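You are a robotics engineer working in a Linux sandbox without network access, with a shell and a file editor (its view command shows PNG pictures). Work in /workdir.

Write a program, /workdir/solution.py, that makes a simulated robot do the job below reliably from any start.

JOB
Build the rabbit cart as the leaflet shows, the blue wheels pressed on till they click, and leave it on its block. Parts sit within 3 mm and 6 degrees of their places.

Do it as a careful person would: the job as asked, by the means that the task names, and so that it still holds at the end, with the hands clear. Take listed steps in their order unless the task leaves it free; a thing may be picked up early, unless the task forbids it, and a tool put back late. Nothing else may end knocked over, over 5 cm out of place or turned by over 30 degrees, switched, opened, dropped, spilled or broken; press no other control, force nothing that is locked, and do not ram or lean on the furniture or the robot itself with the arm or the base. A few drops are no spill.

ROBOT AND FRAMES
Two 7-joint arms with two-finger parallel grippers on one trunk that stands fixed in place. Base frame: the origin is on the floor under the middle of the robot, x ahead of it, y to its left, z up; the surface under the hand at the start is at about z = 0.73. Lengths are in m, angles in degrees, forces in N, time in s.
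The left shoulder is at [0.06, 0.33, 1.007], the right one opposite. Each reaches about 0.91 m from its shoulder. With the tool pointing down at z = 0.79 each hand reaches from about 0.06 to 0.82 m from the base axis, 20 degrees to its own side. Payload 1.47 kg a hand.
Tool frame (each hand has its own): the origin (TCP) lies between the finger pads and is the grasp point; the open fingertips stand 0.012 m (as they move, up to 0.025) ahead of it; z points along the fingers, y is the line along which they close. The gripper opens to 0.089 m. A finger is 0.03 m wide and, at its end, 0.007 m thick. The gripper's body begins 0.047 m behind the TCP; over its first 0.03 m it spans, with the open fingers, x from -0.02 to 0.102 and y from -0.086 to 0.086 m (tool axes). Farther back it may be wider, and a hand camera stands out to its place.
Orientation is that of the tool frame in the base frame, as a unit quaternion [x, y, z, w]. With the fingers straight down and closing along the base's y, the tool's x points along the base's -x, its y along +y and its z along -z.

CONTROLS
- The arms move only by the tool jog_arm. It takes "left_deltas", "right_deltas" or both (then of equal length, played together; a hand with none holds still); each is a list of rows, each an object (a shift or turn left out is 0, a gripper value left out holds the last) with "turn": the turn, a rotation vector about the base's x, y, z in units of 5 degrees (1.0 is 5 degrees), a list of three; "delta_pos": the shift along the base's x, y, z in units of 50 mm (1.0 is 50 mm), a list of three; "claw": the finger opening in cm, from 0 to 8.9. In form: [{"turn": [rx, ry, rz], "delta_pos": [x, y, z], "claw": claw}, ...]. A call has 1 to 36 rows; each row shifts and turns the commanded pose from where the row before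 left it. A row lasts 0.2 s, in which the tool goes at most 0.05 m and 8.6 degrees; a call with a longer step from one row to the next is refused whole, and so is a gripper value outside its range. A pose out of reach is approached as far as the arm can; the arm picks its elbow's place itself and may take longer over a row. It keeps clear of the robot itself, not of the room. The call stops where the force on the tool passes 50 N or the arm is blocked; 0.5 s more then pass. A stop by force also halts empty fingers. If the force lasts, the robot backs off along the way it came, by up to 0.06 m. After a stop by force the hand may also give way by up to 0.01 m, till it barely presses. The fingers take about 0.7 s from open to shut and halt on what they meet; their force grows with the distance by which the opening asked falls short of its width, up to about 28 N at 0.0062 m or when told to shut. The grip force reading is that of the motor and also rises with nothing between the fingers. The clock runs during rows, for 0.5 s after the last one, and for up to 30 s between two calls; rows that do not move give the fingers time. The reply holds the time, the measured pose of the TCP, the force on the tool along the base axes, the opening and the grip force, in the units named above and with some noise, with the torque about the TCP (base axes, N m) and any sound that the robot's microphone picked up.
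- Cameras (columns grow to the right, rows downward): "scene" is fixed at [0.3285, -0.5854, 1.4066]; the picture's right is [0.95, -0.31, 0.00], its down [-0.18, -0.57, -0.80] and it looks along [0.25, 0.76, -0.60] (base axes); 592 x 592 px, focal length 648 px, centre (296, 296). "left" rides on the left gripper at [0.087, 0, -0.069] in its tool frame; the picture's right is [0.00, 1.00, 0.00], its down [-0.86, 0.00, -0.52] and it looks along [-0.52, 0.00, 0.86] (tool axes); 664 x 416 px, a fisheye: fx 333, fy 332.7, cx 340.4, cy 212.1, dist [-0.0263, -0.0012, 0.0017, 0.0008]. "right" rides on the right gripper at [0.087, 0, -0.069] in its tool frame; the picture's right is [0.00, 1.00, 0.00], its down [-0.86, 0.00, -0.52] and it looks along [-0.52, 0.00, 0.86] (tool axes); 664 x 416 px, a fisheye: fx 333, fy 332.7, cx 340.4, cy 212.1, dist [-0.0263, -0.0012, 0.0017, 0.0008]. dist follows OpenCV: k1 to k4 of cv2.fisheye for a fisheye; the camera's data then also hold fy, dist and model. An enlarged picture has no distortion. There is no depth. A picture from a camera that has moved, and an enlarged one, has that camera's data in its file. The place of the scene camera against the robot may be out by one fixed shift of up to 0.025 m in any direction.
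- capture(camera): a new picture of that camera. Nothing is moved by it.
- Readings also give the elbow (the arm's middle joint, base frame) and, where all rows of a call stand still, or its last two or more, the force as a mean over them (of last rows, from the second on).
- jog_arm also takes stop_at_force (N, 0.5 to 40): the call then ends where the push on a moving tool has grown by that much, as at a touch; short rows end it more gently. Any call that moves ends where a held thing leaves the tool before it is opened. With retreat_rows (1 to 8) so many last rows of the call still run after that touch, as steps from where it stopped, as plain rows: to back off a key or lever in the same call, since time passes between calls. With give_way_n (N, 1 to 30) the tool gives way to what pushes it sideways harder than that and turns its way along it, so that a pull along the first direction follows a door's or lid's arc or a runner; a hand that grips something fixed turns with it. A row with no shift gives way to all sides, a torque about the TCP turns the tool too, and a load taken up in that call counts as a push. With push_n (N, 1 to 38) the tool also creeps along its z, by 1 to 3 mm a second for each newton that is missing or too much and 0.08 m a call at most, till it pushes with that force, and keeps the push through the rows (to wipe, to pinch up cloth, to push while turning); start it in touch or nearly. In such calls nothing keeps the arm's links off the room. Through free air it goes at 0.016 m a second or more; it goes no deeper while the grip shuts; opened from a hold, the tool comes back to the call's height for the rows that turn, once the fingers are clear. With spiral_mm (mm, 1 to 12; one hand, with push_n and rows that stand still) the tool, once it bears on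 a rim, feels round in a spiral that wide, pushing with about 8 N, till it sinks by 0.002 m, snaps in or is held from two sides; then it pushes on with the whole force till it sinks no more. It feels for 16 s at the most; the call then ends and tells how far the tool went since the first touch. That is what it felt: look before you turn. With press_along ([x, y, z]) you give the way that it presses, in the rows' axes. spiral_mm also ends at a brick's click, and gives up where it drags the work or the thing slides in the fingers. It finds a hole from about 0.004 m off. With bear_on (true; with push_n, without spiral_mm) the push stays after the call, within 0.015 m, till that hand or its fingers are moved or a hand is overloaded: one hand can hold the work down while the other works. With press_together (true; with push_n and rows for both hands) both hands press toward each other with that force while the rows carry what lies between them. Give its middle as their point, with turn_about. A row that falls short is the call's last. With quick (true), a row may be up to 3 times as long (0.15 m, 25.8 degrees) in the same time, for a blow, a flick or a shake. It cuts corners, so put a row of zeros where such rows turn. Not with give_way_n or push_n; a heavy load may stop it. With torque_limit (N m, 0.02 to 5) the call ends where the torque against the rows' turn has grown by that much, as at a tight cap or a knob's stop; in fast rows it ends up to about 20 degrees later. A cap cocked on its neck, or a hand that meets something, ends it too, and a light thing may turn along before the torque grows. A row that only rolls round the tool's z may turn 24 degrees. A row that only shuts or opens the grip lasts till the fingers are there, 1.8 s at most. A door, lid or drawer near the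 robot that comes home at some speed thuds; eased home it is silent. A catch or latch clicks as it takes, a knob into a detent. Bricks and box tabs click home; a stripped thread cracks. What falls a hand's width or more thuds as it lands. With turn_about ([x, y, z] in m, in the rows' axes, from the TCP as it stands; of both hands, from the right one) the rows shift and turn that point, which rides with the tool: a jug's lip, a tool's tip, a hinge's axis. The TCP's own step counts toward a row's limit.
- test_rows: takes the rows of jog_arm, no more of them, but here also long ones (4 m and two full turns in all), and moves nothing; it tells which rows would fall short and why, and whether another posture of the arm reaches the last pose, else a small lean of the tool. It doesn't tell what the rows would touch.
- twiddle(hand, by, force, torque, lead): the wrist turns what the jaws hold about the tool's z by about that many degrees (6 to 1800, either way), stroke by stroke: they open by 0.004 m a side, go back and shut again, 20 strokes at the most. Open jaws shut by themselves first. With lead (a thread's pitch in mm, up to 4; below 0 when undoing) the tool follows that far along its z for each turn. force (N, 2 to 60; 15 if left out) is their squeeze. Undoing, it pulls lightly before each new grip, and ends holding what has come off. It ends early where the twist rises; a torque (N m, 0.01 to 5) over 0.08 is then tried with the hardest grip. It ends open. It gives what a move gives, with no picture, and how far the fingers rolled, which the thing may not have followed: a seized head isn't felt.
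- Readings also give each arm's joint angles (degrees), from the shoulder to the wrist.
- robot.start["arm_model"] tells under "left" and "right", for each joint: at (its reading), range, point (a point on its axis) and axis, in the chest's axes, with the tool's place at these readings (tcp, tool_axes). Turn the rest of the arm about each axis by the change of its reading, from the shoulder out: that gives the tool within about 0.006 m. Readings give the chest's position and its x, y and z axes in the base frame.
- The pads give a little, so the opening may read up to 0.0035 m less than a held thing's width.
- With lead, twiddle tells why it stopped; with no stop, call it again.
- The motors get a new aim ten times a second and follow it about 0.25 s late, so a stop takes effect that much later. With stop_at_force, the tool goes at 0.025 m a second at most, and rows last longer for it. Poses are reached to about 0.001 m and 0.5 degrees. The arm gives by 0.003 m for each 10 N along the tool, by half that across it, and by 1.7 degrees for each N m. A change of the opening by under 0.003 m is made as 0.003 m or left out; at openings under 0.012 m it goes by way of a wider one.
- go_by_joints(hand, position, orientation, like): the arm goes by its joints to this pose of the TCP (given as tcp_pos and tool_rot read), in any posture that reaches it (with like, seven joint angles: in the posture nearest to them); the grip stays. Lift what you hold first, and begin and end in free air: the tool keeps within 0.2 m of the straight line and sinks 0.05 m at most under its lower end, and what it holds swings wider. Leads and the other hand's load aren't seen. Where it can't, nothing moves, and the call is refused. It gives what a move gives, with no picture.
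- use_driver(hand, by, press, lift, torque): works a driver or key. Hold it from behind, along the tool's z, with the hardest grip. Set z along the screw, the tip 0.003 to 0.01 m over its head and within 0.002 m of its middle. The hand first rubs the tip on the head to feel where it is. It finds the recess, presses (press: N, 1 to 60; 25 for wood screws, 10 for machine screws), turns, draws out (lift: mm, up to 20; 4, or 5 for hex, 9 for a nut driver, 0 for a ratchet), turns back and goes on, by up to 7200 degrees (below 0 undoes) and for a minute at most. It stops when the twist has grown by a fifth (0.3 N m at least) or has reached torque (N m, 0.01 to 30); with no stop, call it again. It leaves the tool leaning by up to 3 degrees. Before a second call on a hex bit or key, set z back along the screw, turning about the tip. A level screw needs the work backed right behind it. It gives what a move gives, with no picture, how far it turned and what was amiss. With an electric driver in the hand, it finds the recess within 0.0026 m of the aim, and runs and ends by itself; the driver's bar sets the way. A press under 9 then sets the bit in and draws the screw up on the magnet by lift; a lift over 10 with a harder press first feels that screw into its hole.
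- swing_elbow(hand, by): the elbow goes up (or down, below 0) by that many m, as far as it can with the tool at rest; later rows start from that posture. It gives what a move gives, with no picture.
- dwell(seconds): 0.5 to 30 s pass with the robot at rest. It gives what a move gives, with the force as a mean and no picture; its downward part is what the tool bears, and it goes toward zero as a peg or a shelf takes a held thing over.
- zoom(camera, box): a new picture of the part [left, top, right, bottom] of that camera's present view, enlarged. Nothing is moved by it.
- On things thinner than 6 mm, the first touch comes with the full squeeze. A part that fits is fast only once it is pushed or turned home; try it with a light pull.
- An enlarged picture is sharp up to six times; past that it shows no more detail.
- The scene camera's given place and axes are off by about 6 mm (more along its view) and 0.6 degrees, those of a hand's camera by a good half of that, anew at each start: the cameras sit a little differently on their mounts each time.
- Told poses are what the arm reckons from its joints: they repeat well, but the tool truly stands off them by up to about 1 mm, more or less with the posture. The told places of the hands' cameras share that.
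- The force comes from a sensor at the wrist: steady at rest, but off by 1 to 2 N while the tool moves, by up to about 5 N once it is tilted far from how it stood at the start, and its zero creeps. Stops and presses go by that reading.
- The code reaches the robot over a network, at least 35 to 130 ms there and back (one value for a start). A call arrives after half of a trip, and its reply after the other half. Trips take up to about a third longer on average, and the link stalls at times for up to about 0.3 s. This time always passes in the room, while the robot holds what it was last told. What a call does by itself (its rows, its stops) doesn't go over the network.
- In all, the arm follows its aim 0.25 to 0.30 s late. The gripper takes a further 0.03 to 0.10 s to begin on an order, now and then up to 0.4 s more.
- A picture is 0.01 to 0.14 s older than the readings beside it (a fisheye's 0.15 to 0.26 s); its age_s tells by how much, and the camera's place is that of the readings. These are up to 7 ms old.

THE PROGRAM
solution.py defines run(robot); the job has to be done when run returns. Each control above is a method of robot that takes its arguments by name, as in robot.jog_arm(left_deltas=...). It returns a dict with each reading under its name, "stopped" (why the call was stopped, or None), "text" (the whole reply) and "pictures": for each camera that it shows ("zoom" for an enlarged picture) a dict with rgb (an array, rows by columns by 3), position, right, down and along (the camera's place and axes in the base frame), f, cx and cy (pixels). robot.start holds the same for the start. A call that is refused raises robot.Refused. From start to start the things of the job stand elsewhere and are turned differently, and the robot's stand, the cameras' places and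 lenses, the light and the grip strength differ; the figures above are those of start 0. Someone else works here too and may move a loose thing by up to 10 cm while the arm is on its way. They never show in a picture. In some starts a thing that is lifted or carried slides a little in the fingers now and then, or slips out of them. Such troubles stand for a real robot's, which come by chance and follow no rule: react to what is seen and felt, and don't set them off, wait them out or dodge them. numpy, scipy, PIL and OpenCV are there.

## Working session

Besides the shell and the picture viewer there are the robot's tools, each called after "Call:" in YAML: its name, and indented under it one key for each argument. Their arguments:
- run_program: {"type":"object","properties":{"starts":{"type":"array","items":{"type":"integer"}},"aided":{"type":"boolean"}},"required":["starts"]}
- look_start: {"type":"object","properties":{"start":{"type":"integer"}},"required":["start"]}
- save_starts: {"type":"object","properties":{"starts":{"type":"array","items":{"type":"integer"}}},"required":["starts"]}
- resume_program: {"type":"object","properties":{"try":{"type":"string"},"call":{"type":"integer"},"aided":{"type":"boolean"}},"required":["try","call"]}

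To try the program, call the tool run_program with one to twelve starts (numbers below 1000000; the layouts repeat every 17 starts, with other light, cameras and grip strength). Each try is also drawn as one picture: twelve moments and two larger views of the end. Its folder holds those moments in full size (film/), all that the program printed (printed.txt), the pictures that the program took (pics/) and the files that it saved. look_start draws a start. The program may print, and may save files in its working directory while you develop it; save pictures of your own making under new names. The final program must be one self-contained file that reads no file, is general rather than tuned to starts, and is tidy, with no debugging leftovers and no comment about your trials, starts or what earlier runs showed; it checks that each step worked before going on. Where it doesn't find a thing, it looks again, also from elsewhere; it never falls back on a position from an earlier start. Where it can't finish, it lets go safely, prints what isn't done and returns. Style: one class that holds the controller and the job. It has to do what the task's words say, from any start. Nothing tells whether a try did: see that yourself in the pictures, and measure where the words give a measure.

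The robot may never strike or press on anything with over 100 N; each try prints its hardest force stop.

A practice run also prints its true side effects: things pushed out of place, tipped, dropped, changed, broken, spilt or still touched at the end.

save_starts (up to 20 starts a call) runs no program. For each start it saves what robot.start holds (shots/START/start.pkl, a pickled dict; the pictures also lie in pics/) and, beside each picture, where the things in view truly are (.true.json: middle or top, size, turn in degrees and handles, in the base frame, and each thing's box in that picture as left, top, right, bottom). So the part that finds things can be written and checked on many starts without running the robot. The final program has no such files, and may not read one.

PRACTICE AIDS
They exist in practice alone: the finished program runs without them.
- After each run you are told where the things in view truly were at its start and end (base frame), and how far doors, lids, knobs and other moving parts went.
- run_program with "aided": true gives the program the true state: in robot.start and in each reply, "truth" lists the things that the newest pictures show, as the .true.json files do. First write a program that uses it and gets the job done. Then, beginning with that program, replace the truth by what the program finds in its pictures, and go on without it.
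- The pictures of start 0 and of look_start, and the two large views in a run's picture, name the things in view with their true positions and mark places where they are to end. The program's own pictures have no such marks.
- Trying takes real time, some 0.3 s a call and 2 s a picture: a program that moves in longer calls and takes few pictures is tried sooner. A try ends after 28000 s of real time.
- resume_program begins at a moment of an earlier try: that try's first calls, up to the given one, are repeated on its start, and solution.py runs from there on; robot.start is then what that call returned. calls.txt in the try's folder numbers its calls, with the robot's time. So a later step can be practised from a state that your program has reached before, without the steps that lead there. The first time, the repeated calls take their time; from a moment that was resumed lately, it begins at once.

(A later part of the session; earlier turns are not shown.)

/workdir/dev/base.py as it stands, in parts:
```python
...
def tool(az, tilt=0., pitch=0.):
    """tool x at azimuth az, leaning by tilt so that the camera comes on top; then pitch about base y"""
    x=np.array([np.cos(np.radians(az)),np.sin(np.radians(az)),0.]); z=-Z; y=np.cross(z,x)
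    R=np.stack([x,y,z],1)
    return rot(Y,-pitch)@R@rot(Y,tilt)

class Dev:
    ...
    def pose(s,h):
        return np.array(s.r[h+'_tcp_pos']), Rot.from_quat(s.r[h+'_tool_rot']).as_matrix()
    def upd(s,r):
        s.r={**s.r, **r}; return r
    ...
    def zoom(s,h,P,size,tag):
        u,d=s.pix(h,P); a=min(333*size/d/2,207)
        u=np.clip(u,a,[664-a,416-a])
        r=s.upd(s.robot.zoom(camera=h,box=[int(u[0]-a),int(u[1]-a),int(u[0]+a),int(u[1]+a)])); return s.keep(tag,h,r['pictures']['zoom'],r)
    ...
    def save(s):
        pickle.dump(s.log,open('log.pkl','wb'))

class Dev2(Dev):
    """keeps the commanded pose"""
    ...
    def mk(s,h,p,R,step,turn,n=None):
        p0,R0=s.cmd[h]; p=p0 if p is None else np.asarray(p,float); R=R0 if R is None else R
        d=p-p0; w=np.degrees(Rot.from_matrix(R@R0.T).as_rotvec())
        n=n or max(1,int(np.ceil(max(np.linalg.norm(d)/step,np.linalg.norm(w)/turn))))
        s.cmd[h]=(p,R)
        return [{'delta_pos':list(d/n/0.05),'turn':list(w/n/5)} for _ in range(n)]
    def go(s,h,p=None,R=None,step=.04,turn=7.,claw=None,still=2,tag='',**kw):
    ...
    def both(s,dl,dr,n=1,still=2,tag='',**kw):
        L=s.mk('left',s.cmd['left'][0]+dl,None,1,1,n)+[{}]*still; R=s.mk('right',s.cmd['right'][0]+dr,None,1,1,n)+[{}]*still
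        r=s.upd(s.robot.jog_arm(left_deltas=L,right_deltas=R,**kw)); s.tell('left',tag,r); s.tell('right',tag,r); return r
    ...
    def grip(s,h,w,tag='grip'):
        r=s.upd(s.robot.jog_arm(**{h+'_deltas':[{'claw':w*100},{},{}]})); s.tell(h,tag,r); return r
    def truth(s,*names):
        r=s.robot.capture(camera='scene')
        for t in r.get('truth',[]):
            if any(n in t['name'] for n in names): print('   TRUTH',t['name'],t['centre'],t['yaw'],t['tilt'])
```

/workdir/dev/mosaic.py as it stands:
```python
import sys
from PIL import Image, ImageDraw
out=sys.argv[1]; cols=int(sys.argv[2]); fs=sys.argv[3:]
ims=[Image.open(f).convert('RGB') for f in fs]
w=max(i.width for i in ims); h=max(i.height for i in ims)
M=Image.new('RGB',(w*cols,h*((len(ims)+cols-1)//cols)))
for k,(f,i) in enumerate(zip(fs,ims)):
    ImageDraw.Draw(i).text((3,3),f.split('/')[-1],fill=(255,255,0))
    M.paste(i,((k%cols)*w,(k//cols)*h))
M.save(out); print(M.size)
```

Call:
run_program:
  starts: [0]
  aided: true

```text
start 0: the program ran to its end; ended at 98 s after 79 calls; force stops 0; side effects: cart body is still touched; cart wheel is still touched; cart axle is still touched; picture: runs/006_start0/film.png
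truly, at the start (base frame, m): red wheel axle middle [0.51, 0.255, 0.775], turned 90.0 degrees; wooden carrot middle [0.6, -0.19, 0.787], turned -90.0 degrees; red wheel axle middle [0.51, 0.11, 0.775], turned 90.0 degrees; wooden carrot middle [0.675, -0.19, 0.787], turned -90.0 degrees; rabbit driver middle [0.511, -0.145, 0.796], turned -90.0 degrees; blue wheel middle [0.51, -0.011, 0.775], turned -64.0 degrees; blue wheel middle [0.51, -0.076, 0.775], turned -64.0 degrees; cart body middle [0.66, 0.05, 0.798], turned -90.0 degrees; cart board middle [0.615, 0.05, 0.757], turned -90.0 degrees
truly, at the end (base frame, m): red wheel axle middle [0.705, 0.055, 0.785], turned -45.0 degrees; wooden carrot middle [0.6, -0.19, 0.787], turned -90.0 degrees; red wheel axle middle [0.616, 0.074, 0.78], turned -83.0 degrees; wooden carrot middle [0.675, -0.19, 0.787], turned -90.0 degrees; rabbit driver middle [0.511, -0.145, 0.796], turned -90.0 degrees; blue wheel middle [0.615, 0.006, 0.781], turned -170.0 degrees; blue wheel middle [0.51, -0.076, 0.775], turned -64.0 degrees; cart board middle [0.615, 0.05, 0.757], turned -90.0 degrees; cart body middle [0.66, 0.051, 0.801], turned -90.0 degrees; cart leaflet middle [0.926, 0.081, 0.863], turned -94.0 degrees
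  0.3] F [-1.4, -0.3, -0.1] w 0.0513 28.0  
on r t 83.0 [ 0.615  -0.0195  0.7879] e [ 0.  -0.4 -1.1] [ 0.  -0.3  0.3] F [-1.4, -0.3, -0.1] w 0.0513 27.9  
on r t 84.4 [ 0.6147 -0.0173  0.7879] e [-0.3 -0.2 -1.1] [ 0.  -0.3  0.3] F [-1.4, -0.1, 0.2] w 0.0513 27.5  
press l t 86.3 [0.6152 0.1389 0.79  ] e [-0.5  0.2  0. ] [0.2 0.  0.1] F [2.5, -2.3, 1.2] w 0.0507 28.0  
press r t 86.3 [ 0.6147 -0.0173  0.7879] e [-0.3 -1.2 -1.1] [ 0.  -0.3  0.3] F [-1.4, -0.3, 0.3] w 0.0513 27.7  
press l t 87.8 [0.6151 0.1386 0.7898] e [-0.6  0.9 -0.2] [0.2 0.  0.1] F [2.5, -1.1, 2.6] w 0.0507 27.8  
press r t 87.8 [ 0.6144 -0.0157  0.7881] e [-0.6 -0.6 -0.9] [ 0.  -0.3  0.3] F [-1.5, -0.1, 0.1] w 0.0513 27.9  
press l t 89.2 [0.6157 0.1374 0.7901] e [0.  0.7 0.1] [0.2 0.  0.1] F [2.0, -0.5, 3.0] w 0.0507 27.6  
press r t 89.2 [ 0.6148 -0.0149  0.7879] e [-0.2 -0.8 -1.1] [ 0.  -0.3  0.3] F [-1.4, -0.1, 0.0] w 0.0513 27.1  
press l t 90.6 [0.6157 0.1371 0.7901] e [0.  1.4 0.1] [0.2 0.  0.1] F [2.1, -0.9, 2.9] w 0.0507 28.3  
press r t 90.6 [ 0.6148 -0.014   0.7881] e [-0.2 -0.9 -0.9] [ 0.  -0.3  0.3] F [-1.4, -0.3, -0.2] w 0.0513 27.5  
press l t 92.0 [0.6153 0.1364 0.7899] e [-0.4  1.7 -0.1] [ 0.2 -0.1  0.1] F [2.4, -0.5, 2.8] w 0.0507 27.7  
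press r t 92.0 [ 0.6145 -0.0136  0.7883] e [-0.5 -1.5 -0.7] [-0.1 -0.3  0.1] F [-0.8, -2.7, 0.2] w 0.0513 27.4  
press l t 93.4 [0.6152 0.1338 0.7901] e [-0.5  0.1  0.1] [ 0.1 -0.   0.1] F [2.6, -2.7, 2.5] w 0.0507 27.3  
press r t 93.4 [ 0.6146 -0.0131  0.7882] e [-0.4 -2.  -0.8] [-0.1 -0.2  0.2] F [-2.7, -4.3, 0.9] w 0.0513 27.5  
press l t 94.8 [0.6152 0.1338 0.7901] e [-0.5  1.1  0.1] [ 0.2 -0.1  0.1] F [2.3, -1.5, 3.0] w 0.0507 28.0  
press r t 94.8 [ 0.6145 -0.0129  0.7882] e [-0.5 -2.8 -0.8] [-0.1 -0.3  0.1] F [-1.9, -4.4, 0.5] w 0.0513 27.5  
press l t 96.2 [0.6157 0.1333 0.7902] e [0.  1.6 0.2] [ 0.3  0.1 -0. ] F [1.5, -0.5, 3.4] w 0.0507 27.7  
press r t 96.2 [ 0.6147 -0.0128  0.7882] e [-0.3 -3.7 -0.8] [-0.2 -0.2 -0.1] F [-2.5, -5.6, 0.8] w 0.0513 27.9  
press l t 97.7 [0.6158 0.133  0.7902] e [0.1 2.3 0.2] [ 0.3 -0.   0.1] F [2.3, -0.9, 3.2] w 0.0507 27.7  
press r t 97.7 [ 0.6148 -0.0126  0.7882] e [-0.2 -4.5 -0.8] [-0.2 -0.3 -0.1] F [-2.9, -6.8, 1.1] w 0.0513 27.9  
   TRUTH red wheel axle [0.705, 0.055, 0.785] -45.0 87
   TRUTH red wheel axle [0.616, 0.074, 0.78] -83.0 87
   TRUTH blue wheel [0.615, 0.006, 0.781] -170.0 90
   TRUTH blue wheel [0.51, -0.076, 0.775] -64.0 90
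   TRUTH cart body [0.66, 0.051, 0.801] -90.0 3
```

```bash
cd /workdir; R=$(ls -d runs/* | tail -1); echo $R; cut -c1-260 $R/printed.txt | sed 's/  */ /g' | head -74
```

```text
runs/006_start0
 r t 3.8 [ 0.4997 -0.2008 0.9991] e [-0.3 -0.8 -0.9] [ 0.3 -0.1 0.1] F [-1.3, -0.2, 0.2] w 0.0888 0.0 
 l t 7.6 [0.5103 0.3171 0.913 ] e [ 0.3 -0.5 -0.2] [ 0.2 0.2 -0.1] F [2.2, -3.2, -0.1] w 0.0639 0.1 
 l t 9.2 [0.5104 0.3175 0.8232] e [ 0.4 -0.1 0. ] [ 0.2 0.2 -0.1] F [2.1, -3.1, -0.1] w 0.0639 0.0 
 l t 12.2 [0.5105 0.3174 0.7834] e [ 0.5 -0.2 0.2] [0.1 0.1 0. ] F [2.2, -3.2, -0.1] w 0.0639 0.0 
grip l t 14.1 [0.5104 0.3174 0.7833] e [ 0.4 -0.2 0.1] [ 0.2 0.2 -0.1] F [2.1, -3.3, -0.1] w 0.0513 27.9 
 l t 16.2 [0.5108 0.3173 0.8432] e [ 0.8 -0.3 0. ] [ 0.2 0.2 -0.1] F [2.1, -3.2, -0.3] w 0.0513 28.0 
 l t 18.8 [0.7057 0.216 0.8496] e [ 0.7 -0.1 0.6] [0.1 0.1 0. ] F [2.1, -3.2, -0.2] w 0.0513 27.3 
 l t 20.4 [0.7057 0.2161 0.7896] e [0.7 0. 0.6] [0.1 0.1 0. ] F [2.1, -3.1, -0.3] w 0.0513 27.4 
 l t 21.6 [0.7052 0.2066 0.7898] e [0.2 0.5 0.8] [0.1 0.1 0. ] F [2.3, -3.2, -0.3] w 0.0513 27.9 
 TRUTH red wheel axle [0.705, 0.144, 0.782] 11.0 90
 TRUTH red wheel axle [0.51, 0.11, 0.775] 90.0 90
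 TRUTH cart body [0.66, 0.05, 0.798] -90.0 0
in1 l t 24.4 [0.7057 0.1911 0.7894] e [0.7 0. 0.4] [0.1 0.1 0. ] F [2.2, -2.9, -0.3] w 0.0513 27.7 
in2 l t 28.1 [0.7056 0.1355 0.7894] e [ 0.6 -0.6 0.4] [0.1 0.1 0. ] F [2.3, -2.9, -0.4] w 0.0513 27.5 
in3 l t 30.1 [0.7055 0.1208 0.7892] e [ 0.5 -0.3 0.2] [0.1 0.1 0. ] F [2.1, -3.1, -0.4] w 0.0513 27.6 
in4 l t 31.8 [0.7055 0.1136 0.7898] e [ 0.5 -0.5 0.8] [0.1 0.1 0. ] F [2.1, -3.1, -0.6] w 0.0513 26.9 
 TRUTH red wheel axle [0.705, 0.051, 0.782] 12.0 90
 TRUTH red wheel axle [0.51, 0.11, 0.775] 90.0 90
 TRUTH cart body [0.66, 0.05, 0.799] -91.0 0
grip l t 33.7 [0.7056 0.1137 0.7898] e [ 0.6 -0.4 0.8] [ 0.2 0.2 -0.1] F [2.2, -3.0, -0.2] w 0.0639 0.0 
 l t 35.3 [0.7055 0.146 0.8398] e [ 0.5 -0.1 0.8] [0.1 0.1 0. ] F [2.3, -3.3, -0.2] w 0.0639 0.1 
 TRUTH red wheel axle [0.705, 0.052, 0.781] -91.0 89
 TRUTH red wheel axle [0.51, 0.11, 0.775] 90.0 90
 TRUTH cart body [0.66, 0.05, 0.798] -91.0 0
 l t 37.6 [0.5103 0.1726 0.9133] e [0.3 0. 0.1] [-0.1 -0.1 -0.1] F [2.1, -3.1, -0.2] w 0.0639 0.0 
 l t 39.2 [0.5101 0.1726 0.8236] e [0.1 0. 0.4] [-0.2 -0.1 -0.2] F [2.2, -3.2, 0.0] w 0.0639 0.0 
 l t 42.3 [0.5102 0.1722 0.784 ] e [ 0.2 -0.4 0.8] [-0.1 -0.1 -0.1] F [2.3, -3.4, 0.0] w 0.0639 0.0 
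grip l t 44.3 [0.5102 0.1723 0.7839] e [ 0.2 -0.3 0.7] [-0.1 -0.1 -0.1] F [2.4, -3.3, 0.0] w 0.0507 27.9 
 l t 46.3 [0.5106 0.1723 0.8439] e [ 0.6 -0.3 0.7] [-0.1 -0.1 -0.1] F [2.3, -3.1, -0.3] w 0.0507 27.4 
 l t 48.4 [0.6155 0.2164 0.8499] e [0.5 0.3 0.9] [-0.1 -0.1 -0.1] F [2.2, -3.3, -0.3] w 0.0507 27.9 
 l t 50.0 [0.6154 0.2157 0.7897] e [ 0.4 -0.4 0.7] [-0.1 -0.1 -0.1] F [2.0, -3.3, -0.1] w 0.0507 27.6 
 l t 51.2 [0.6156 0.206 0.7898] e [ 0.6 -0.1 0.8] [-0.1 -0.1 -0.1] F [2.1, -3.2, -0.2] w 0.0507 27.6 
 TRUTH red wheel axle [0.705, 0.052, 0.781] -91.0 89
 TRUTH red wheel axle [0.616, 0.144, 0.781] 12.0 90
 TRUTH cart body [0.66, 0.05, 0.798] -91.0 0
in1 l t 54.0 [0.616 0.1906 0.7896] e [ 1. -0.5 0.6] [-0.1 -0.1 -0.1] F [2.4, -3.2, 0.0] w 0.0507 28.4 
in2 l t 57.3 [0.6157 0.1437 0.7907] e [0.7 7.6 1.7] [-0.2 -0.1 -0.2] F [1.7, -3.4, 1.2] w 0.0507 27.9 stopped in row 11 (left hand): the force on the tool changed by as much as was asked; the commanded pose now lies on the row's line, as far along as the tool 
in3 l t 58.7 [0.6155 0.1403 0.7905] e [ 0.5 19.2 1.5] [-0.2 -0. -0.1] F [2.4, -3.7, 1.9] w 0.0507 27.2 stopped in row 4 (left hand): the force on the tool changed by as much as was asked; the commanded pose now lies on the row's line, as far along as the too
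in4 l t 59.8 [0.6157 0.1397 0.79 ] e [ 0.7 25.6 1. ] [0. 0. 0.] F [2.4, -3.2, 1.7] w 0.0507 27.6 stopped in row 3 (left hand): the force on the tool changed by as much as was asked; the commanded pose now lies on the row's line, as far along as the tool got 
 TRUTH red wheel axle [0.705, 0.054, 0.785] -42.0 87
 TRUTH red wheel axle [0.615, 0.081, 0.78] -83.0 87
 TRUTH cart body [0.659, 0.051, 0.801] -89.0 3
 r t 62.4 [ 0.5095 -0.0305 0.912 ] e [-0.5 -0.9 -1.2] [ 0.1 -0.2 0.2] F [-1.3, -0.5, 0.3] w 0.0639 0.0 
 r t 64.0 [ 0.5095 -0.0302 0.8219] e [-0.5 -0.6 -1.3] [ 0.1 -0.1 0.1] F [-1.3, -0.1, 0.3] w 0.0639 0.2 
 r t 67.1 [ 0.5101 -0.0295 0.7827] e [ 0.1 0.1 -0.5] [-0.1 -0.2 0.2] F [-1.3, 1.1, 0.3] w 0.0639 0.0 
grip r t 68.5 [ 0.5094 -0.0298 0.7824] e [-0.6 -0.2 -0.8] [-0.1 -0.3 0.3] F [-0.9, 2.1, 0.0] w 0.0513 27.7 
 r t 70.3 [ 0.5097 -0.03 0.8625] e [-0.3 -0.4 -0.7] [ 0. -0.3 0.3] F [-1.5, -0.3, 0.0] w 0.0513 27.4 
 TRUTH rabbit driver [0.511, -0.145, 0.796] -90.0 0
 TRUTH blue wheel [0.51, -0.011, 0.856] 168.0 90
 TRUTH blue wheel [0.51, -0.076, 0.775] -64.0 90
 r t 72.6 [ 0.6146 -0.0501 0.8684] e [-0.4 -1. -0.6] [ 0. -0.3 0.3] F [-1.0, 0.3, 0.1] w 0.0513 27.5 
 r t 74.5 [ 0.6149 -0.0493 0.7882] e [-0.1 -0.2 -0.8] [ 0. -0.3 0.3] F [-1.3, -0.3, 0.2] w 0.0513 27.9 
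 r t 76.5 [ 0.6144 -0.0296 0.7883] e [-0.6 -0.5 -0.7] [ 0. -0.3 0.3] F [-1.4, -0.2, 0.0] w 0.0513 27.9 
on r t 78.8 [ 0.6144 -0.0259 0.7881] e [-0.6 -0.8 -0.9] [ 0. -0.3 0.3] F [-1.5, -0.5, -0.1] w 0.0513 27.9 
on r t 80.2 [ 0.6148 -0.0239 0.7879] e [-0.2 -0.8 -1.1] [ 0. -0.3 0.3] F [-1.5, -0.3, 0.1] w 0.0513 27.8 
on r t 81.6 [ 0.6145 -0.0217 0.7881] e [-0.5 -0.6 -0.9] [ 0. -0.3 0.3] F [-1.4, -0.3, -0.1] w 0.0513 28.0 
on r t 83.0 [ 0.615 -0.0195 0.7879] e [ 0. -0.4 -1.1] [ 0. -0.3 0.3] F [-1.4, -0.3, -0.1] w 0.0513 27.9 
on r t 84.4 [ 0.6147 -0.0173 0.7879] e [-0.3 -0.2 -1.1] [ 0. -0.3 0.3] F [-1.4, -0.1, 0.2] w 0.0513 27.5 
press l t 86.3 [0.6152 0.1389 0.79 ] e [-0.5 0.2 0. ] [0.2 0. 0.1] F [2.5, -2.3, 1.2] w 0.0507 28.0 
press r t 86.3 [ 0.6147 -0.0173 0.7879] e [-0.3 -1.2 -1.1] [ 0. -0.3 0.3] F [-1.4, -0.3, 0.3] w 0.0513 27.7 
press l t 87.8 [0.6151 0.1386 0.7898] e [-0.6 0.9 -0.2] [0.2 0. 0.1] F [2.5, -1.1, 2.6] w 0.0507 27.8 
press r t 87.8 [ 0.6144 -0.0157 0.7881] e [-0.6 -0.6 -0.9] [ 0. -0.3 0.3] F [-1.5, -0.1, 0.1] w 0.0513 27.9 
press l t 89.2 [0.6157 0.1374 0.7901] e [0. 0.7 0.1] [0.2 0. 0.1] F [2.0, -0.5, 3.0] w 0.0507 27.6 
press r t 89.2 [ 0.6148 -0.0149 0.7879] e [-0.2 -0.8 -1.1] [ 0. -0.3 0.3] F [-1.4, -0.1, 0.0] w 0.0513 27.1 
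press l t 90.6 [0.6157 0.1371 0.7901] e [0. 1.4 0.1] [0.2 0. 0.1] F [2.1, -0.9, 2.9] w 0.0507 28.3 
press r t 90.6 [ 0.6148 -0.014 0.7881] e [-0.2 -0.9 -0.9] [ 0. -0.3 0.3] F [-1.4, -0.3, -0.2] w 0.0513 27.5 
press l t 92.0 [0.6153 0.1364 0.7899] e [-0.4 1.7 -0.1] [ 0.2 -0.1 0.1] F [2.4, -0.5, 2.8] w 0.0507 27.7 
press r t 92.0 [ 0.6145 -0.0136 0.7883] e [-0.5 -1.5 -0.7] [-0.1 -0.3 0.1] F [-0.8, -2.7, 0.2] w 0.0513 27.4 
press l t 93.4 [0.6152 0.1338 0.7901] e [-0.5 0.1 0.1] [ 0.1 -0. 0.1] F [2.6, -2.7, 2.5] w 0.0507 27.3 
press r t 93.4 [ 0.6146 -0.0131 0.7882] e [-0.4 -2. -0.8] [-0.1 -0.2 0.2] F [-2.7, -4.3, 0.9] w 0.0513 27.5 
press l t 94.8 [0.6152 0.1338 0.7901] e [-0.5 1.1 0.1] [ 0.2 -0.1 0.1] F [2.3, -1.5, 3.0] w 0.0507 28.0 
press r t 94.8 [ 0.6145 -0.0129 0.7882] e [-0.5 -2.8 -0.8] [-0.1 -0.3 0.1] F [-1.9, -4.4, 0.5] w 0.0513 27.5 
press l t 96.2 [0.6157 0.1333 0.7902] e [0. 1.6 0.2] [ 0.3 0.1 -0. ] F [1.5, -0.5, 3.4] w 0.0507 27.7 
press r t 96.2 [ 0.6147 -0.0128 0.7882] e [-0.3 -3.7 -0.8] [-0.2 -0.2 -0.1] F [-2.5, -5.6, 0.8] w 0.0513 27.9 
```

```bash
cd /workdir; R=runs/006_start0; python3 dev/mosaic.py pics/m1.png 3 $R/v_at0.png $R/v_held0.png $R/v_front0.png $R/v_front1.png $R/v_tip1.png $R/v_in4_1.png $R/v_bheld.png $R/v_bfront0.png $R/v_sc.png; python3 -c "
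from PIL import Image
Image.open('/workdir/pics/m1.png').resize((1494,1494),Image.LANCZOS).save('/workdir/pics/m1.png')"
```

```text
(1992, 1992)
```

View /workdir/pics/m1.png

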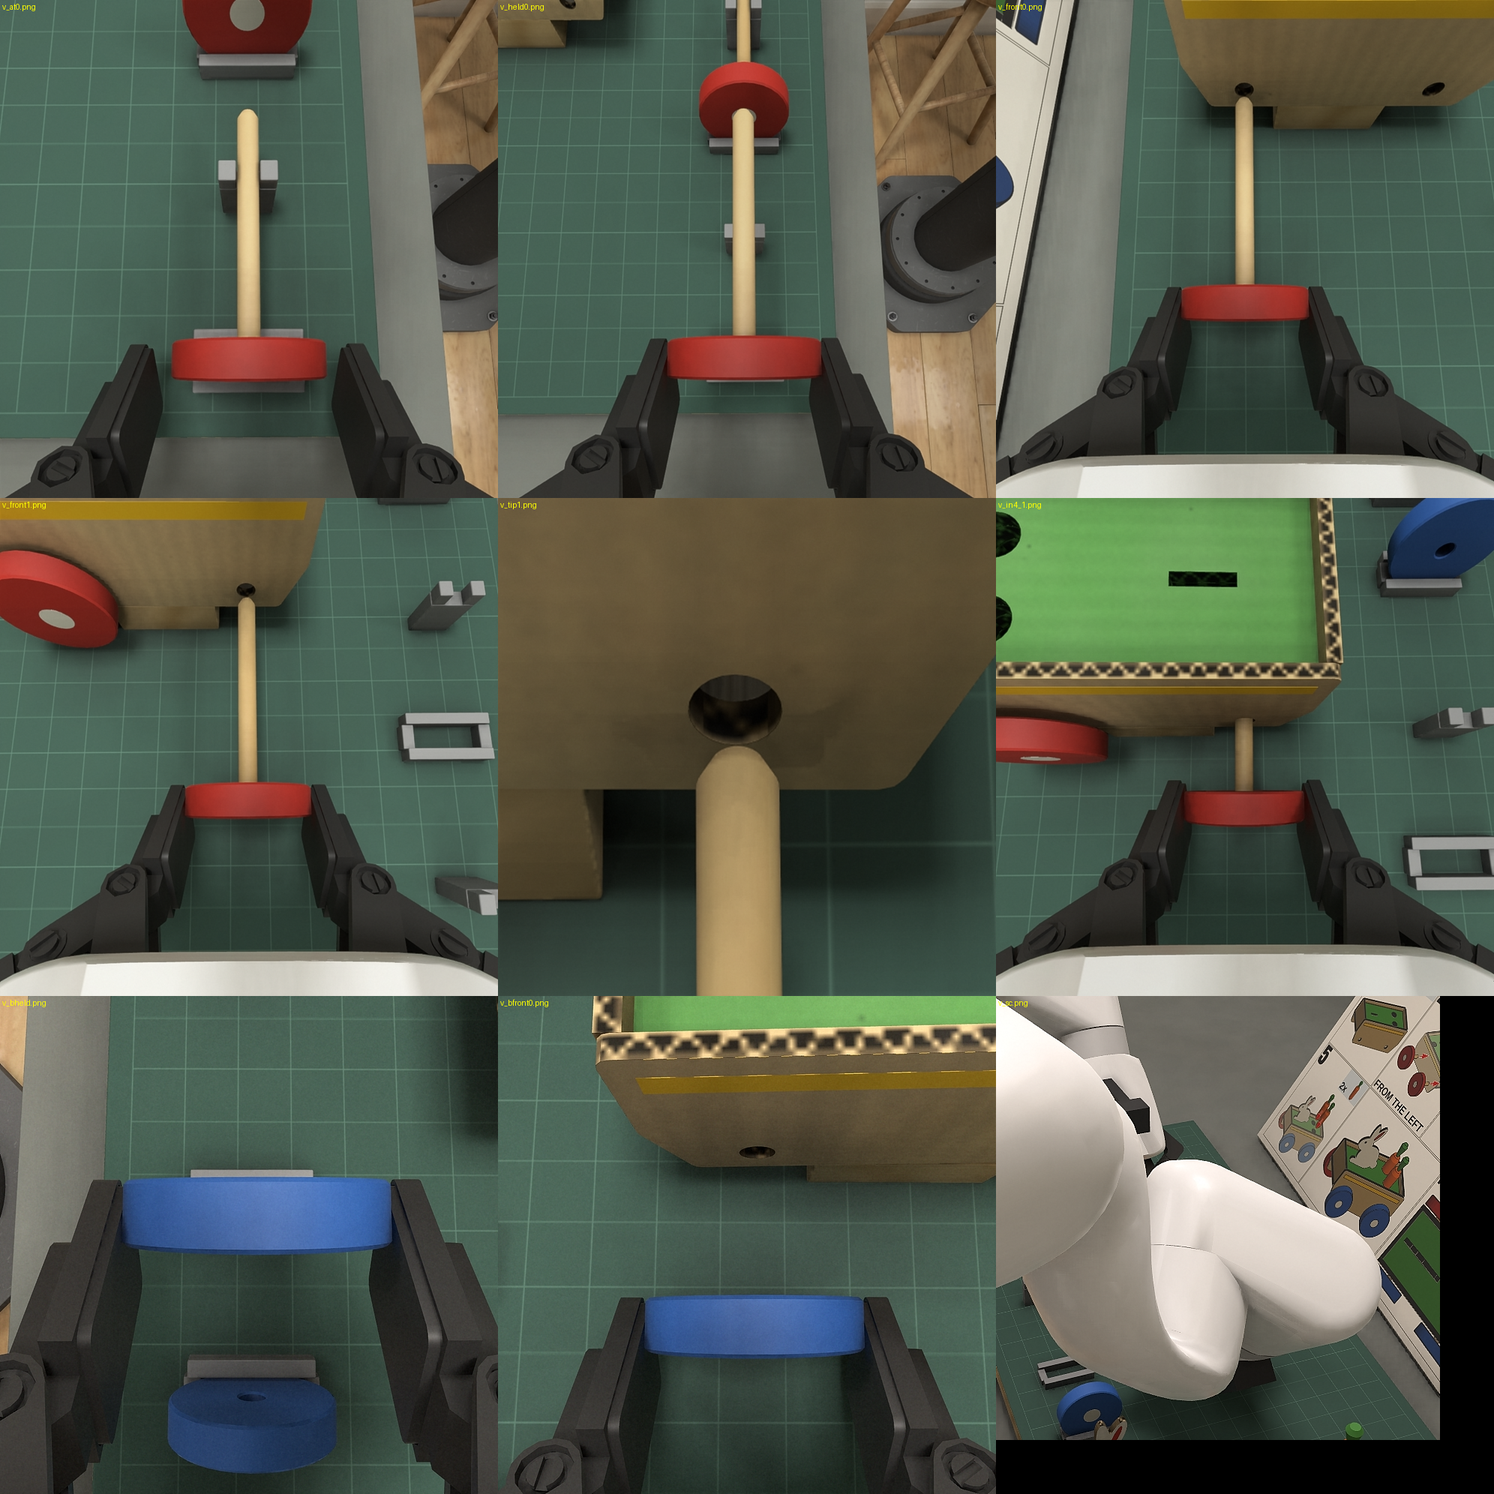

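```bash
cd /workdir; python3 -c "
from PIL import Image
im=Image.open('runs/006_start0/film.png'); print(im.size)
w,h=im.size
im.crop((0,int(h*.55),w,h)).save('pics/m1.png')"
```

```text
(1280, 1000)
```

View /workdir/pics/m1.png

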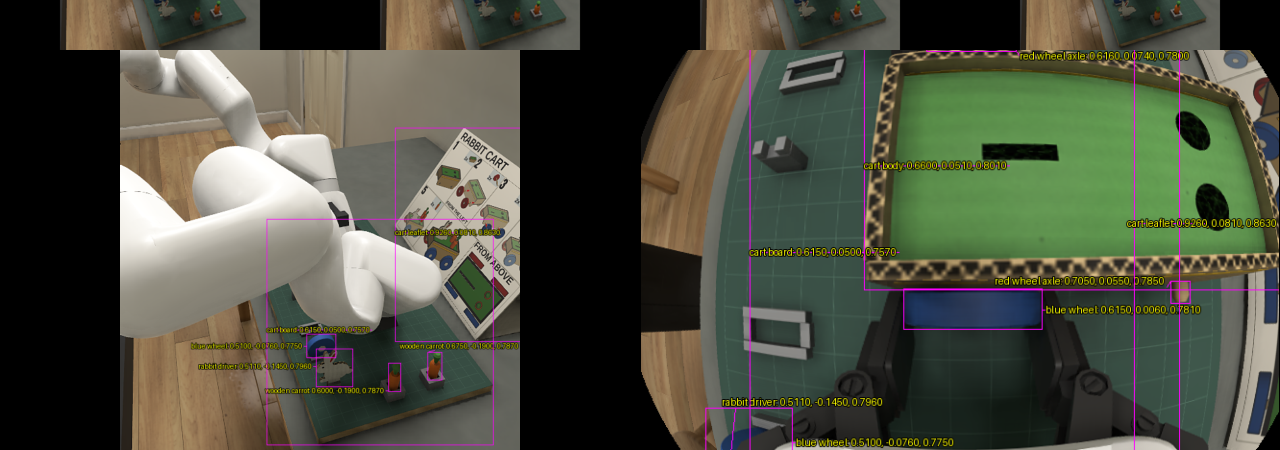

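```bash
cd /workdir; sed -n 18,28p runs/006_start0/calls.txt | cut -c1-150; cat > dev/e5.py <<'EOF'
def run(robot):
    d=Dev2.__new__(Dev2); d.robot=robot; d.log=[]; d.r=robot.dwell(seconds=.5); d.cmd={h:d.pose(h) for h in('left','right')}
    np.set_printoptions(precision=4,suppress=True,linewidth=250)
    try:
        B=np.array([.66,.05,0]); T=40
        RL=tool(-90,T); RR=tool(90,T); g=np.array([.008,0,.0165])
        W=B+[-.15,-.061,.7755]; P=W-RR@g
        d.go('right',P+[0,0,.13],RR,claw=.064)
        d.go('right',P+[0,0,.04]); 
        d.go('right',P,step=.015,stop_at_force=6); d.grip('right',0)
        d.go('right',P+[0,0,.08],step=.02); d.zoom('right',W+[0,0,.08],.08,'bheld'); d.truth('blue')
        W=B+[.0455,-.0375-.012-.006-.006,.7825]; P=W-RR@g
        d.go('right',P+[0,-.02,.08]); d.go('right',P+[0,-.02,0],step=.02); d.go('right',P,step=.01); d.zoom('right',W+[0,.01,0],.07,'bfront'); d.truth('blue','axle')
        for i in range(5): d.go('right',P+[0,.004+.002*i,0],tag='on',still=3)
        d.zoom('right',W+[0,.01,0],.07,'bon')
        for i in range(9):
            r=d.both(np.array([0,-.001,0]),np.array([0,.001,0]),still=3,tag='press')
            d.truth('axle','body','blue')
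            if 'click' in r['text']: print(r['text'][-300:]); break
        d.zoom('right',W+[0,.01,0],.07,'bon2'); d.zoom('left',B+[.045,.04,.78],.07,'ron2')
    finally:
        d.save()
EOF
cat dev/base.py dev/e5.py > solution.py
```

```text
18 24.5 s zoom
19 28.1 s jog_arm
20 30.1 s jog_arm
21 31.8 s jog_arm
22 31.8 s zoom
23 32.2 s capture
24 33.7 s jog_arm
25 35.3 s jog_arm
26 35.4 s capture
27 37.6 s jog_arm
28 39.2 s jog_arm
```

Call:
resume_program:
  try: "runs/006_start0"
  call: 21
  aided: true

```text
start 0: the program ran to its end; ended at 71 s after 39 calls; force stops 0; side effects: cart axle is still touched; cart wheel is still touched; picture: runs/007_start0/film.png
truly, at the start (base frame, m): red wheel axle middle [0.51, 0.255, 0.775], turned 90.0 degrees; wooden carrot middle [0.6, -0.19, 0.787], turned -90.0 degrees; red wheel axle middle [0.51, 0.11, 0.775], turned 90.0 degrees; wooden carrot middle [0.675, -0.19, 0.787], turned -90.0 degrees; rabbit driver middle [0.511, -0.145, 0.796], turned -90.0 degrees; blue wheel middle [0.51, -0.011, 0.775], turned -64.0 degrees; blue wheel middle [0.51, -0.076, 0.775], turned -64.0 degrees; cart body middle [0.66, 0.05, 0.798], turned -90.0 degrees; cart board middle [0.615, 0.05, 0.757], turned -90.0 degrees
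truly, at the end (base frame, m): red wheel axle middle [0.709, 0.054, 0.781], turned 39.0 degrees; wooden carrot middle [0.6, -0.19, 0.787], turned -90.0 degrees; red wheel axle middle [0.51, 0.11, 0.775], turned 90.0 degrees; wooden carrot middle [0.675, -0.19, 0.787], turned -90.0 degrees; rabbit driver middle [0.511, -0.145, 0.796], turned -90.0 degrees; blue wheel middle [0.71, -0.002, 0.782], turned -52.0 degrees; blue wheel middle [0.51, -0.076, 0.775], turned -64.0 degrees; cart body middle [0.664, 0.05, 0.799], turned -90.0 degrees; cart board middle [0.615, 0.05, 0.757], turned -90.0 degrees; cart leaflet middle [0.926, 0.081, 0.863], turned -94.0 degrees
 TRUTH blue wheel [0.51, -0.076, 0.775] -64.0 90
   TRUTH cart body [0.662, 0.05, 0.798] -90.0 0
press l t 64.0 [0.7077 0.1162 0.7891] e [ 2.   7.5 -0.8] [ 0.3 -0.1  0.1] F [1.4, 5.2, 0.4] w 0.0513 27.4  
press r t 64.0 [ 0.7079 -0.0185  0.7903] e [ 2.4 -7.3  0.3] [-0.8  0.  -0.5] F [-0.6, -8.8, -0.8] w 0.0507 28.3  
   TRUTH red wheel axle [0.708, 0.054, 0.781] 29.0 90
   TRUTH red wheel axle [0.51, 0.11, 0.775] 90.0 90
   TRUTH blue wheel [0.708, -0.002, 0.782] -45.0 89
   TRUTH blue wheel [0.51, -0.076, 0.775] -64.0 90
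   TRUTH cart body [0.662, 0.05, 0.798] -90.0 0
press l t 65.5 [0.7078 0.116  0.7892] e [ 2.1  8.3 -0.7] [ 0.4 -0.1  0.4] F [2.0, 6.7, 0.3] w 0.0513 27.9  
press r t 65.5 [ 0.7082 -0.0186  0.7902] e [ 2.7 -8.4  0.2] [-0.8  0.  -0.5] F [-1.1, -10.0, -0.5] w 0.0507 28.3  
   TRUTH red wheel axle [0.708, 0.054, 0.781] 33.0 91
   TRUTH red wheel axle [0.51, 0.11, 0.775] 90.0 90
   TRUTH blue wheel [0.709, -0.002, 0.782] -50.0 89
   TRUTH blue wheel [0.51, -0.076, 0.775] -64.0 90
   TRUTH cart body [0.663, 0.05, 0.798] -90.0 0
press l t 67.0 [0.7085 0.1156 0.7891] e [ 2.8  8.9 -0.8] [ 0.4 -0.2  0.2] F [1.3, 7.7, 0.6] w 0.0513 28.3  
press r t 67.0 [ 0.7085 -0.0189  0.7902] e [ 3.  -9.7  0.2] [-1.   0.  -0.6] F [-0.5, -11.1, -0.8] w 0.0507 27.9  
   TRUTH red wheel axle [0.709, 0.053, 0.781] 32.0 91
   TRUTH red wheel axle [0.51, 0.11, 0.775] 90.0 90
   TRUTH blue wheel [0.709, -0.003, 0.782] -52.0 89
   TRUTH blue wheel [0.51, -0.076, 0.775] -64.0 90
   TRUTH cart body [0.663, 0.05, 0.798] -90.0 0
press l t 68.5 [0.7084 0.116  0.7895] e [ 2.7 10.3 -0.4] [ 0.6 -0.1  0.3] F [1.7, 8.8, 0.1] w 0.0513 28.0  
press r t 68.5 [ 0.7087 -0.0185  0.7903] e [  3.2 -10.3   0.3] [-1.1 -0.  -0.6] F [-0.9, -12.1, -0.3] w 0.0507 27.5  
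   TRUTH red wheel axle [0.709, 0.054, 0.781] 39.0 91
   TRUTH red wheel axle [0.51, 0.11, 0.775] 90.0 90
   TRUTH blue wheel [0.709, -0.002, 0.782] -53.0 89
   TRUTH blue wheel [0.51, -0.076, 0.775] -64.0 90
   TRUTH cart body [0.663, 0.05, 0.798] -90.0 0
press l t 70.0 [0.7091 0.1164 0.7892] e [ 3.4 11.7 -0.7] [ 0.6 -0.1  0.3] F [1.2, 9.4, 0.2] w 0.0513 27.4  
press r t 70.0 [ 0.7095 -0.0183  0.7897] e [  4.  -11.1  -0.3] [-1.1 -0.  -0.6] F [-0.7, -12.9, 0.3] w 0.0507 28.6  
   TRUTH red wheel axle [0.709, 0.054, 0.781] 39.0 91
   TRUTH red wheel axle [0.51, 0.11, 0.775] 90.0 90
   TRUTH blue wheel [0.71, -0.002, 0.782] -52.0 89
   TRUTH blue wheel [0.51, -0.076, 0.775] -64.0 90
   TRUTH cart body [0.664, 0.05, 0.799] -90.0 1
```

```bash
cd /workdir; R=$(ls -d runs/* | tail -1); echo $R; cut -c1-200 $R/printed.txt | sed 's/  */ /g' | head -50
```

```text
runs/007_start0
 r t 34.8 [ 0.5098 -0.0273 0.914 ] e [-0.2 0.4 1. ] [-0.3 0.2 -0.1] F [-1.3, -0.3, 0.2] w 0.0639 0.1 
 r t 36.5 [ 0.5102 -0.0277 0.8232] e [0.2 0. 0.2] [-0.3 0.2 -0.1] F [-1.3, -0.3, 0.0] w 0.0639 0.0 
 r t 39.1 [ 0.5103 -0.0276 0.7836] e [0.3 0.1 0.6] [-0.3 0.2 -0.1] F [-1.2, -0.5, -0.1] w 0.0639 0.0 
grip r t 40.7 [ 0.5102 -0.0276 0.7835] e [0.2 0.1 0.5] [-0.3 0.2 -0.1] F [-1.4, -0.2, 0.2] w 0.0507 27.9 
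 r t 42.5 [ 0.5099 -0.0275 0.8634] e [-0.1 0.2 0.4] [-0.3 0.2 -0.2] F [-1.4, -0.4, 0.0] w 0.0507 27.8 
 TRUTH blue wheel [0.51, -0.011, 0.856] 4.0 90
 TRUTH blue wheel [0.51, -0.076, 0.775] -64.0 90
 r t 45.1 [ 0.7051 -0.0482 0.8707] e [-0.4 0. 0.7] [-0.3 0.2 -0.1] F [-1.3, -0.2, 0.1] w 0.0507 27.5 
 r t 46.9 [ 0.706 -0.0486 0.7905] e [ 0.5 -0.4 0.5] [-0.3 0.2 -0.1] F [-1.5, -0.3, 0.1] w 0.0507 27.8 
 r t 48.3 [ 0.7054 -0.028 0.791 ] e [-0.1 0.2 1. ] [-0.3 0.2 -0.1] F [-1.5, -0.4, 0.2] w 0.0507 27.7 
 TRUTH red wheel axle [0.706, 0.052, 0.782] 12.0 90
 TRUTH red wheel axle [0.51, 0.11, 0.775] 90.0 90
 TRUTH blue wheel [0.706, -0.011, 0.783] 6.0 90
 TRUTH blue wheel [0.51, -0.076, 0.775] -64.0 90
on r t 50.3 [ 0.7056 -0.0245 0.791 ] e [ 0.1 -0.3 1. ] [-0.3 0.2 -0.1] F [-1.3, -0.4, 0.0] w 0.0507 27.7 
on r t 51.7 [ 0.7052 -0.0223 0.791 ] e [-0.3 -0.1 1. ] [-0.3 0.2 -0.1] F [-1.0, -0.5, 0.0] w 0.0507 27.6 
on r t 53.1 [ 0.706 -0.0205 0.791 ] e [ 0.5 -0.3 1. ] [-0.3 0.2 -0.2] F [-1.4, -1.3, 0.0] w 0.0507 27.8 
on r t 54.5 [ 0.706 -0.0196 0.7909] e [ 0.5 -1.4 0.9] [-0.4 0.2 -0.2] F [-1.3, -2.9, -0.1] w 0.0507 27.4 
on r t 55.9 [ 0.7062 -0.0185 0.7907] e [ 0.7 -2.3 0.7] [-0.6 0.2 -0.2] F [-0.9, -4.1, -0.2] w 0.0507 28.2 
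press l t 57.9 [0.7063 0.1163 0.7892] e [ 0.6 3.6 -0.7] [ 0.3 -0.1 0. ] F [1.6, 1.4, 0.1] w 0.0513 27.5 
press r t 57.9 [ 0.7065 -0.0184 0.7906] e [ 1. -3.2 0.6] [-0.6 0.1 -0.2] F [-0.7, -4.7, -0.2] w 0.0507 27.5 
 TRUTH red wheel axle [0.706, 0.054, 0.781] 20.0 90
 TRUTH red wheel axle [0.51, 0.11, 0.775] 90.0 90
 TRUTH blue wheel [0.707, -0.002, 0.783] -27.0 90
 TRUTH blue wheel [0.51, -0.076, 0.775] -64.0 90
 TRUTH cart body [0.661, 0.05, 0.798] -90.0 0
press l t 59.4 [0.7069 0.1164 0.7893] e [ 1.2 4.7 -0.6] [0.3 0. 0.1] F [2.0, 2.4, -0.1] w 0.0513 27.9 
press r t 59.4 [ 0.7074 -0.0184 0.7905] e [ 1.9 -4.2 0.5] [-0.6 0.1 -0.2] F [-1.0, -6.1, -0.2] w 0.0507 27.8 
 TRUTH red wheel axle [0.707, 0.054, 0.781] 26.0 90
 TRUTH red wheel axle [0.51, 0.11, 0.775] 90.0 90
 TRUTH blue wheel [0.708, -0.002, 0.783] -33.0 90
 TRUTH blue wheel [0.51, -0.076, 0.775] -64.0 90
 TRUTH cart body [0.662, 0.05, 0.798] -90.0 0
press l t 61.0 [0.7067 0.1165 0.7891] e [ 1. 5.8 -0.8] [ 0.4 -0.1 0.2] F [2.0, 3.9, 0.0] w 0.0513 27.5 
press r t 61.0 [ 0.7072 -0.0183 0.7902] e [ 1.7 -5.1 0.2] [-0.7 0.1 -0.3] F [-0.9, -7.6, -0.3] w 0.0507 27.6 
 TRUTH red wheel axle [0.707, 0.054, 0.781] 30.0 90
 TRUTH red wheel axle [0.51, 0.11, 0.775] 90.0 90
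 TRUTH blue wheel [0.707, -0.002, 0.782] -40.0 90
 TRUTH blue wheel [0.51, -0.076, 0.775] -64.0 90
 TRUTH cart body [0.662, 0.05, 0.798] -90.0 0
press l t 62.5 [0.7069 0.1162 0.7892] e [ 1.2 6.5 -0.7] [ 0.4 -0.1 0. ] F [1.8, 4.2, -0.1] w 0.0513 27.7 
press r t 62.5 [ 0.7073 -0.0185 0.7903] e [ 1.8 -6.3 0.3] [-0.7 0.1 -0.3] F [-0.9, -7.7, -0.2] w 0.0507 27.4 
 TRUTH red wheel axle [0.707, 0.054, 0.781] 31.0 90
 TRUTH red wheel axle [0.51, 0.11, 0.775] 90.0 90
 TRUTH blue wheel [0.708, -0.002, 0.782] -40.0 90
 TRUTH blue wheel [0.51, -0.076, 0.775] -64.0 90
 TRUTH cart body [0.662, 0.05, 0.798] -90.0 0
press l t 64.0 [0.7077 0.1162 0.7891] e [ 2. 7.5 -0.8] [ 0.3 -0.1 0.1] F [1.4, 5.2, 0.4] w 0.0513 27.4 
press r t 64.0 [ 0.7079 -0.0185 0.7903] e [ 2.4 -7.3 0.3] [-0.8 0. -0.5] F [-0.6, -8.8, -0.8] w 0.0507 28.3 
 TRUTH red wheel axle [0.708, 0.054, 0.781] 29.0 90
```

```bash
cd /workdir; R=runs/007_start0; python3 dev/mosaic.py pics/m1.png 4 $R/v_bfront.png $R/v_bon.png $R/v_bon2.png $R/v_ron2.png; python3 -c "
from PIL import Image
im=Image.open('/workdir/pics/m1.png'); im.resize((im.width*3//5,im.height*3//5),Image.LANCZOS).save('/workdir/pics/m1.png')"; sed -n 28,45p $R/calls.txt
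```

```text
(2656, 664)
28 42.6 s zoom
29 43.1 s capture
30 45.1 s jog_arm
31 46.9 s jog_arm
32 48.3 s jog_arm
33 48.4 s zoom
34 48.9 s capture
35 50.3 s jog_arm
36 51.7 s jog_arm
37 53.1 s jog_arm
38 54.5 s jog_arm
39 55.9 s jog_arm
40 56.0 s zoom
41 57.9 s jog_arm
42 58.0 s capture
43 59.4 s jog_arm
44 59.5 s capture
45 61.0 s jog_arm
```

View /workdir/pics/m1.png

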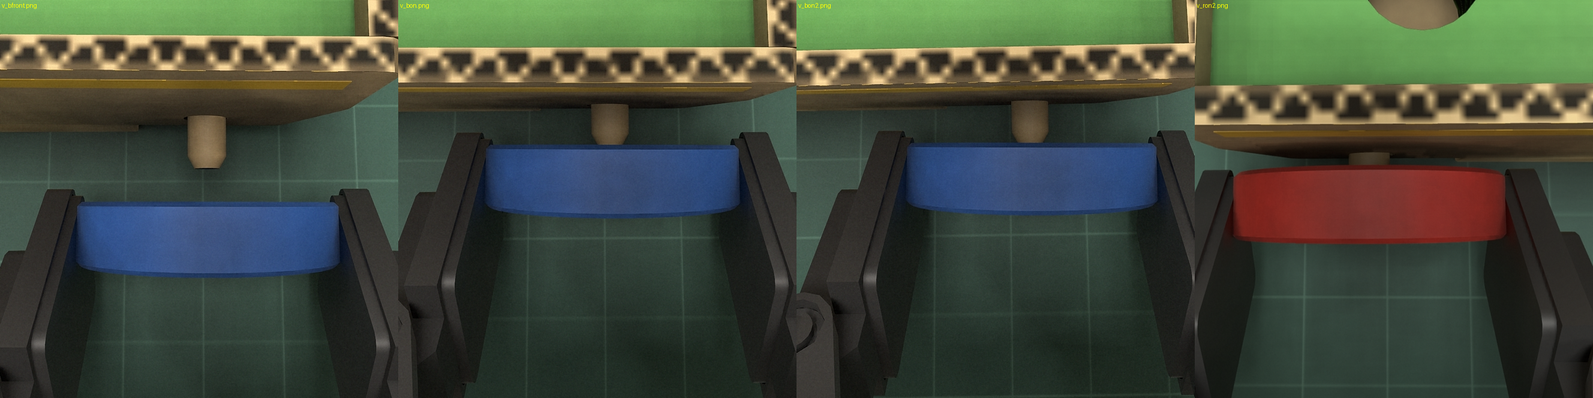

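```bash
cd /workdir; cat >> dev/base.py <<'EOF'

def resumed(robot):
    d=Dev2.__new__(Dev2); d.robot=robot; d.log=[]; d.r=robot.dwell(seconds=.5); d.cmd={h:d.pose(h) for h in('left','right')}
    np.set_printoptions(precision=4,suppress=True,linewidth=250)
    return d
EOF
cat > dev/e6.py <<'EOF'
def run(robot):
    d=resumed(robot)
    P=d.cmd['right'][0].copy(); print(P, d.cmd['left'][0])
    try:
        for dx,dz in [(0,-1),(0,-2),(0,-3),(1,-2),(-1,-2),(1,-1),(-1,-1),(0,0),(0,1)]:
            o=np.array([dx,0,dz])*1e-3
            rows=d.mk('right',P+o,None,.01,1)+[{}]*2
            d.upd(robot.jog_arm(right_deltas=rows)); q=d.pose('right')[0]-P
            d.go('right',P+o+[0,.011,0],step=.002,tag='%d %d pre %s'%(dx,dz,q*1000)); print('      left',d.r['left_tcp_pos'],d.r['left_force'])
            d.upd(robot.jog_arm(right_deltas=d.mk('right',P+o,None,.005,1)))
    finally:
        d.save()
EOF
cat dev/base.py dev/e6.py > solution.py
```

```text
(no output)
```

Call:
resume_program:
  try: "runs/007_start0"
  call: 34
  aided: true

```text
start 0: the program ran to its end; ended at 92 s after 28 calls; force stops 0; side effects: cart axle is still touched; cart wheel is still touched; picture: runs/008_start0/film.png
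truly, at the start (base frame, m): red wheel axle middle [0.51, 0.255, 0.775], turned 90.0 degrees; wooden carrot middle [0.6, -0.19, 0.787], turned -90.0 degrees; red wheel axle middle [0.51, 0.11, 0.775], turned 90.0 degrees; wooden carrot middle [0.675, -0.19, 0.787], turned -90.0 degrees; rabbit driver middle [0.511, -0.145, 0.796], turned -90.0 degrees; blue wheel middle [0.51, -0.011, 0.775], turned -64.0 degrees; blue wheel middle [0.51, -0.076, 0.775], turned -64.0 degrees; cart body middle [0.66, 0.05, 0.798], turned -90.0 degrees; cart board middle [0.615, 0.05, 0.757], turned -90.0 degrees
truly, at the end (base frame, m): red wheel axle middle [0.705, 0.051, 0.781], turned 21.0 degrees; wooden carrot middle [0.6, -0.19, 0.787], turned -90.0 degrees; red wheel axle middle [0.51, 0.11, 0.775], turned 90.0 degrees; wooden carrot middle [0.675, -0.19, 0.787], turned -90.0 degrees; rabbit driver middle [0.511, -0.145, 0.796], turned -90.0 degrees; blue wheel middle [0.706, -0.014, 0.784], turned 9.0 degrees; blue wheel middle [0.51, -0.076, 0.775], turned -64.0 degrees; cart body middle [0.661, 0.05, 0.798], turned -90.0 degrees; cart board middle [0.615, 0.05, 0.757], turned -90.0 degrees; cart leaflet middle [0.926, 0.081, 0.863], turned -94.0 degrees
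[ 0.7056 -0.0279  0.7911] [0.7058 0.1138 0.7895]
0 -1 pre [ 0.  -0.2 -1. ] r t 53.4 [ 0.7052 -0.0172  0.7892] e [-0.4 -0.3 -0.9] [0. 0. 0.] F [-1.3, -0.3, -0.1] w 0.0507 28.0  
      left [0.7058, 0.1138, 0.7895] [2.3, -3.2, -0.3]
0 -2 pre [-0.2 -0.3 -2. ] r t 58.0 [ 0.7058 -0.0176  0.7889] e [ 0.2 -0.7 -0.2] [0. 0. 0.] F [-1.3, -0.2, 0.3] w 0.0507 27.8  
      left [0.7058, 0.1137, 0.7894] [2.5, -3.2, -0.3]
0 -3 pre [ 0.2 -1.1 -3.6] r t 62.7 [ 0.7054 -0.0188  0.7875] e [-0.2 -1.9 -0.6] [0. 0. 0.] F [-1.5, -1.8, 1.0] w 0.0507 27.8  
      left [0.7058, 0.1142, 0.7891] [2.5, -1.9, -1.1]
1 -2 pre [ 0.9 -1.4 -2.3] r t 67.3 [ 0.7062 -0.0177  0.7887] e [-0.4 -0.8 -0.4] [-0.1  0.1  0. ] F [-1.9, -0.3, 0.4] w 0.0507 27.8  
      left [0.706, 0.1138, 0.7895] [2.9, -2.9, -0.6]
-1 -2 pre [-1.2 -1.5 -2.5] r t 71.9 [ 0.705  -0.0187  0.7886] e [ 0.4 -1.8 -0.5] [0. 0. 0.] F [-0.8, -0.6, 0.3] w 0.0507 27.8  
      left [0.7058, 0.1138, 0.7895] [2.2, -3.0, -0.4]
1 -1 pre [ 0.9 -2.3 -1.9] r t 76.6 [ 0.7062 -0.0185  0.7893] e [-0.4 -1.6 -0.8] [-0.1  0.1  0. ] F [-1.6, -0.9, -0.4] w 0.0507 27.8  
      left [0.706, 0.114, 0.7897] [2.6, -2.8, 0.0]
-1 -1 pre [-1.4 -1.6 -1.5] r t 81.2 [ 0.7048 -0.0189  0.7897] e [ 0.2 -2.  -0.4] [-0.1  0.1  0. ] F [-1.1, -0.6, -0.4] w 0.0507 28.1  
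      left [0.7058, 0.1138, 0.7896] [2.0, -3.0, 0.0]
0 0 pre [-0.5 -2.7 -0.6] r t 85.8 [ 0.706  -0.0203  0.7907] e [ 0.4 -3.4 -0.4] [-0.2  0.  -0.1] F [-1.4, -1.9, -0.3] w 0.0507 27.7  
      left [0.7058, 0.1146, 0.7897] [2.3, -1.5, -0.1]
0 1 pre [ 0.1 -2.4  0. ] r t 90.5 [ 0.7055 -0.0204  0.7914] e [-0.1 -3.5 -0.7] [-0.2  0.   0. ] F [-1.4, -2.1, -0.1] w 0.0507 27.6  
      left [0.7055, 0.1146, 0.7896] [2.2, -1.4, -0.2]
```

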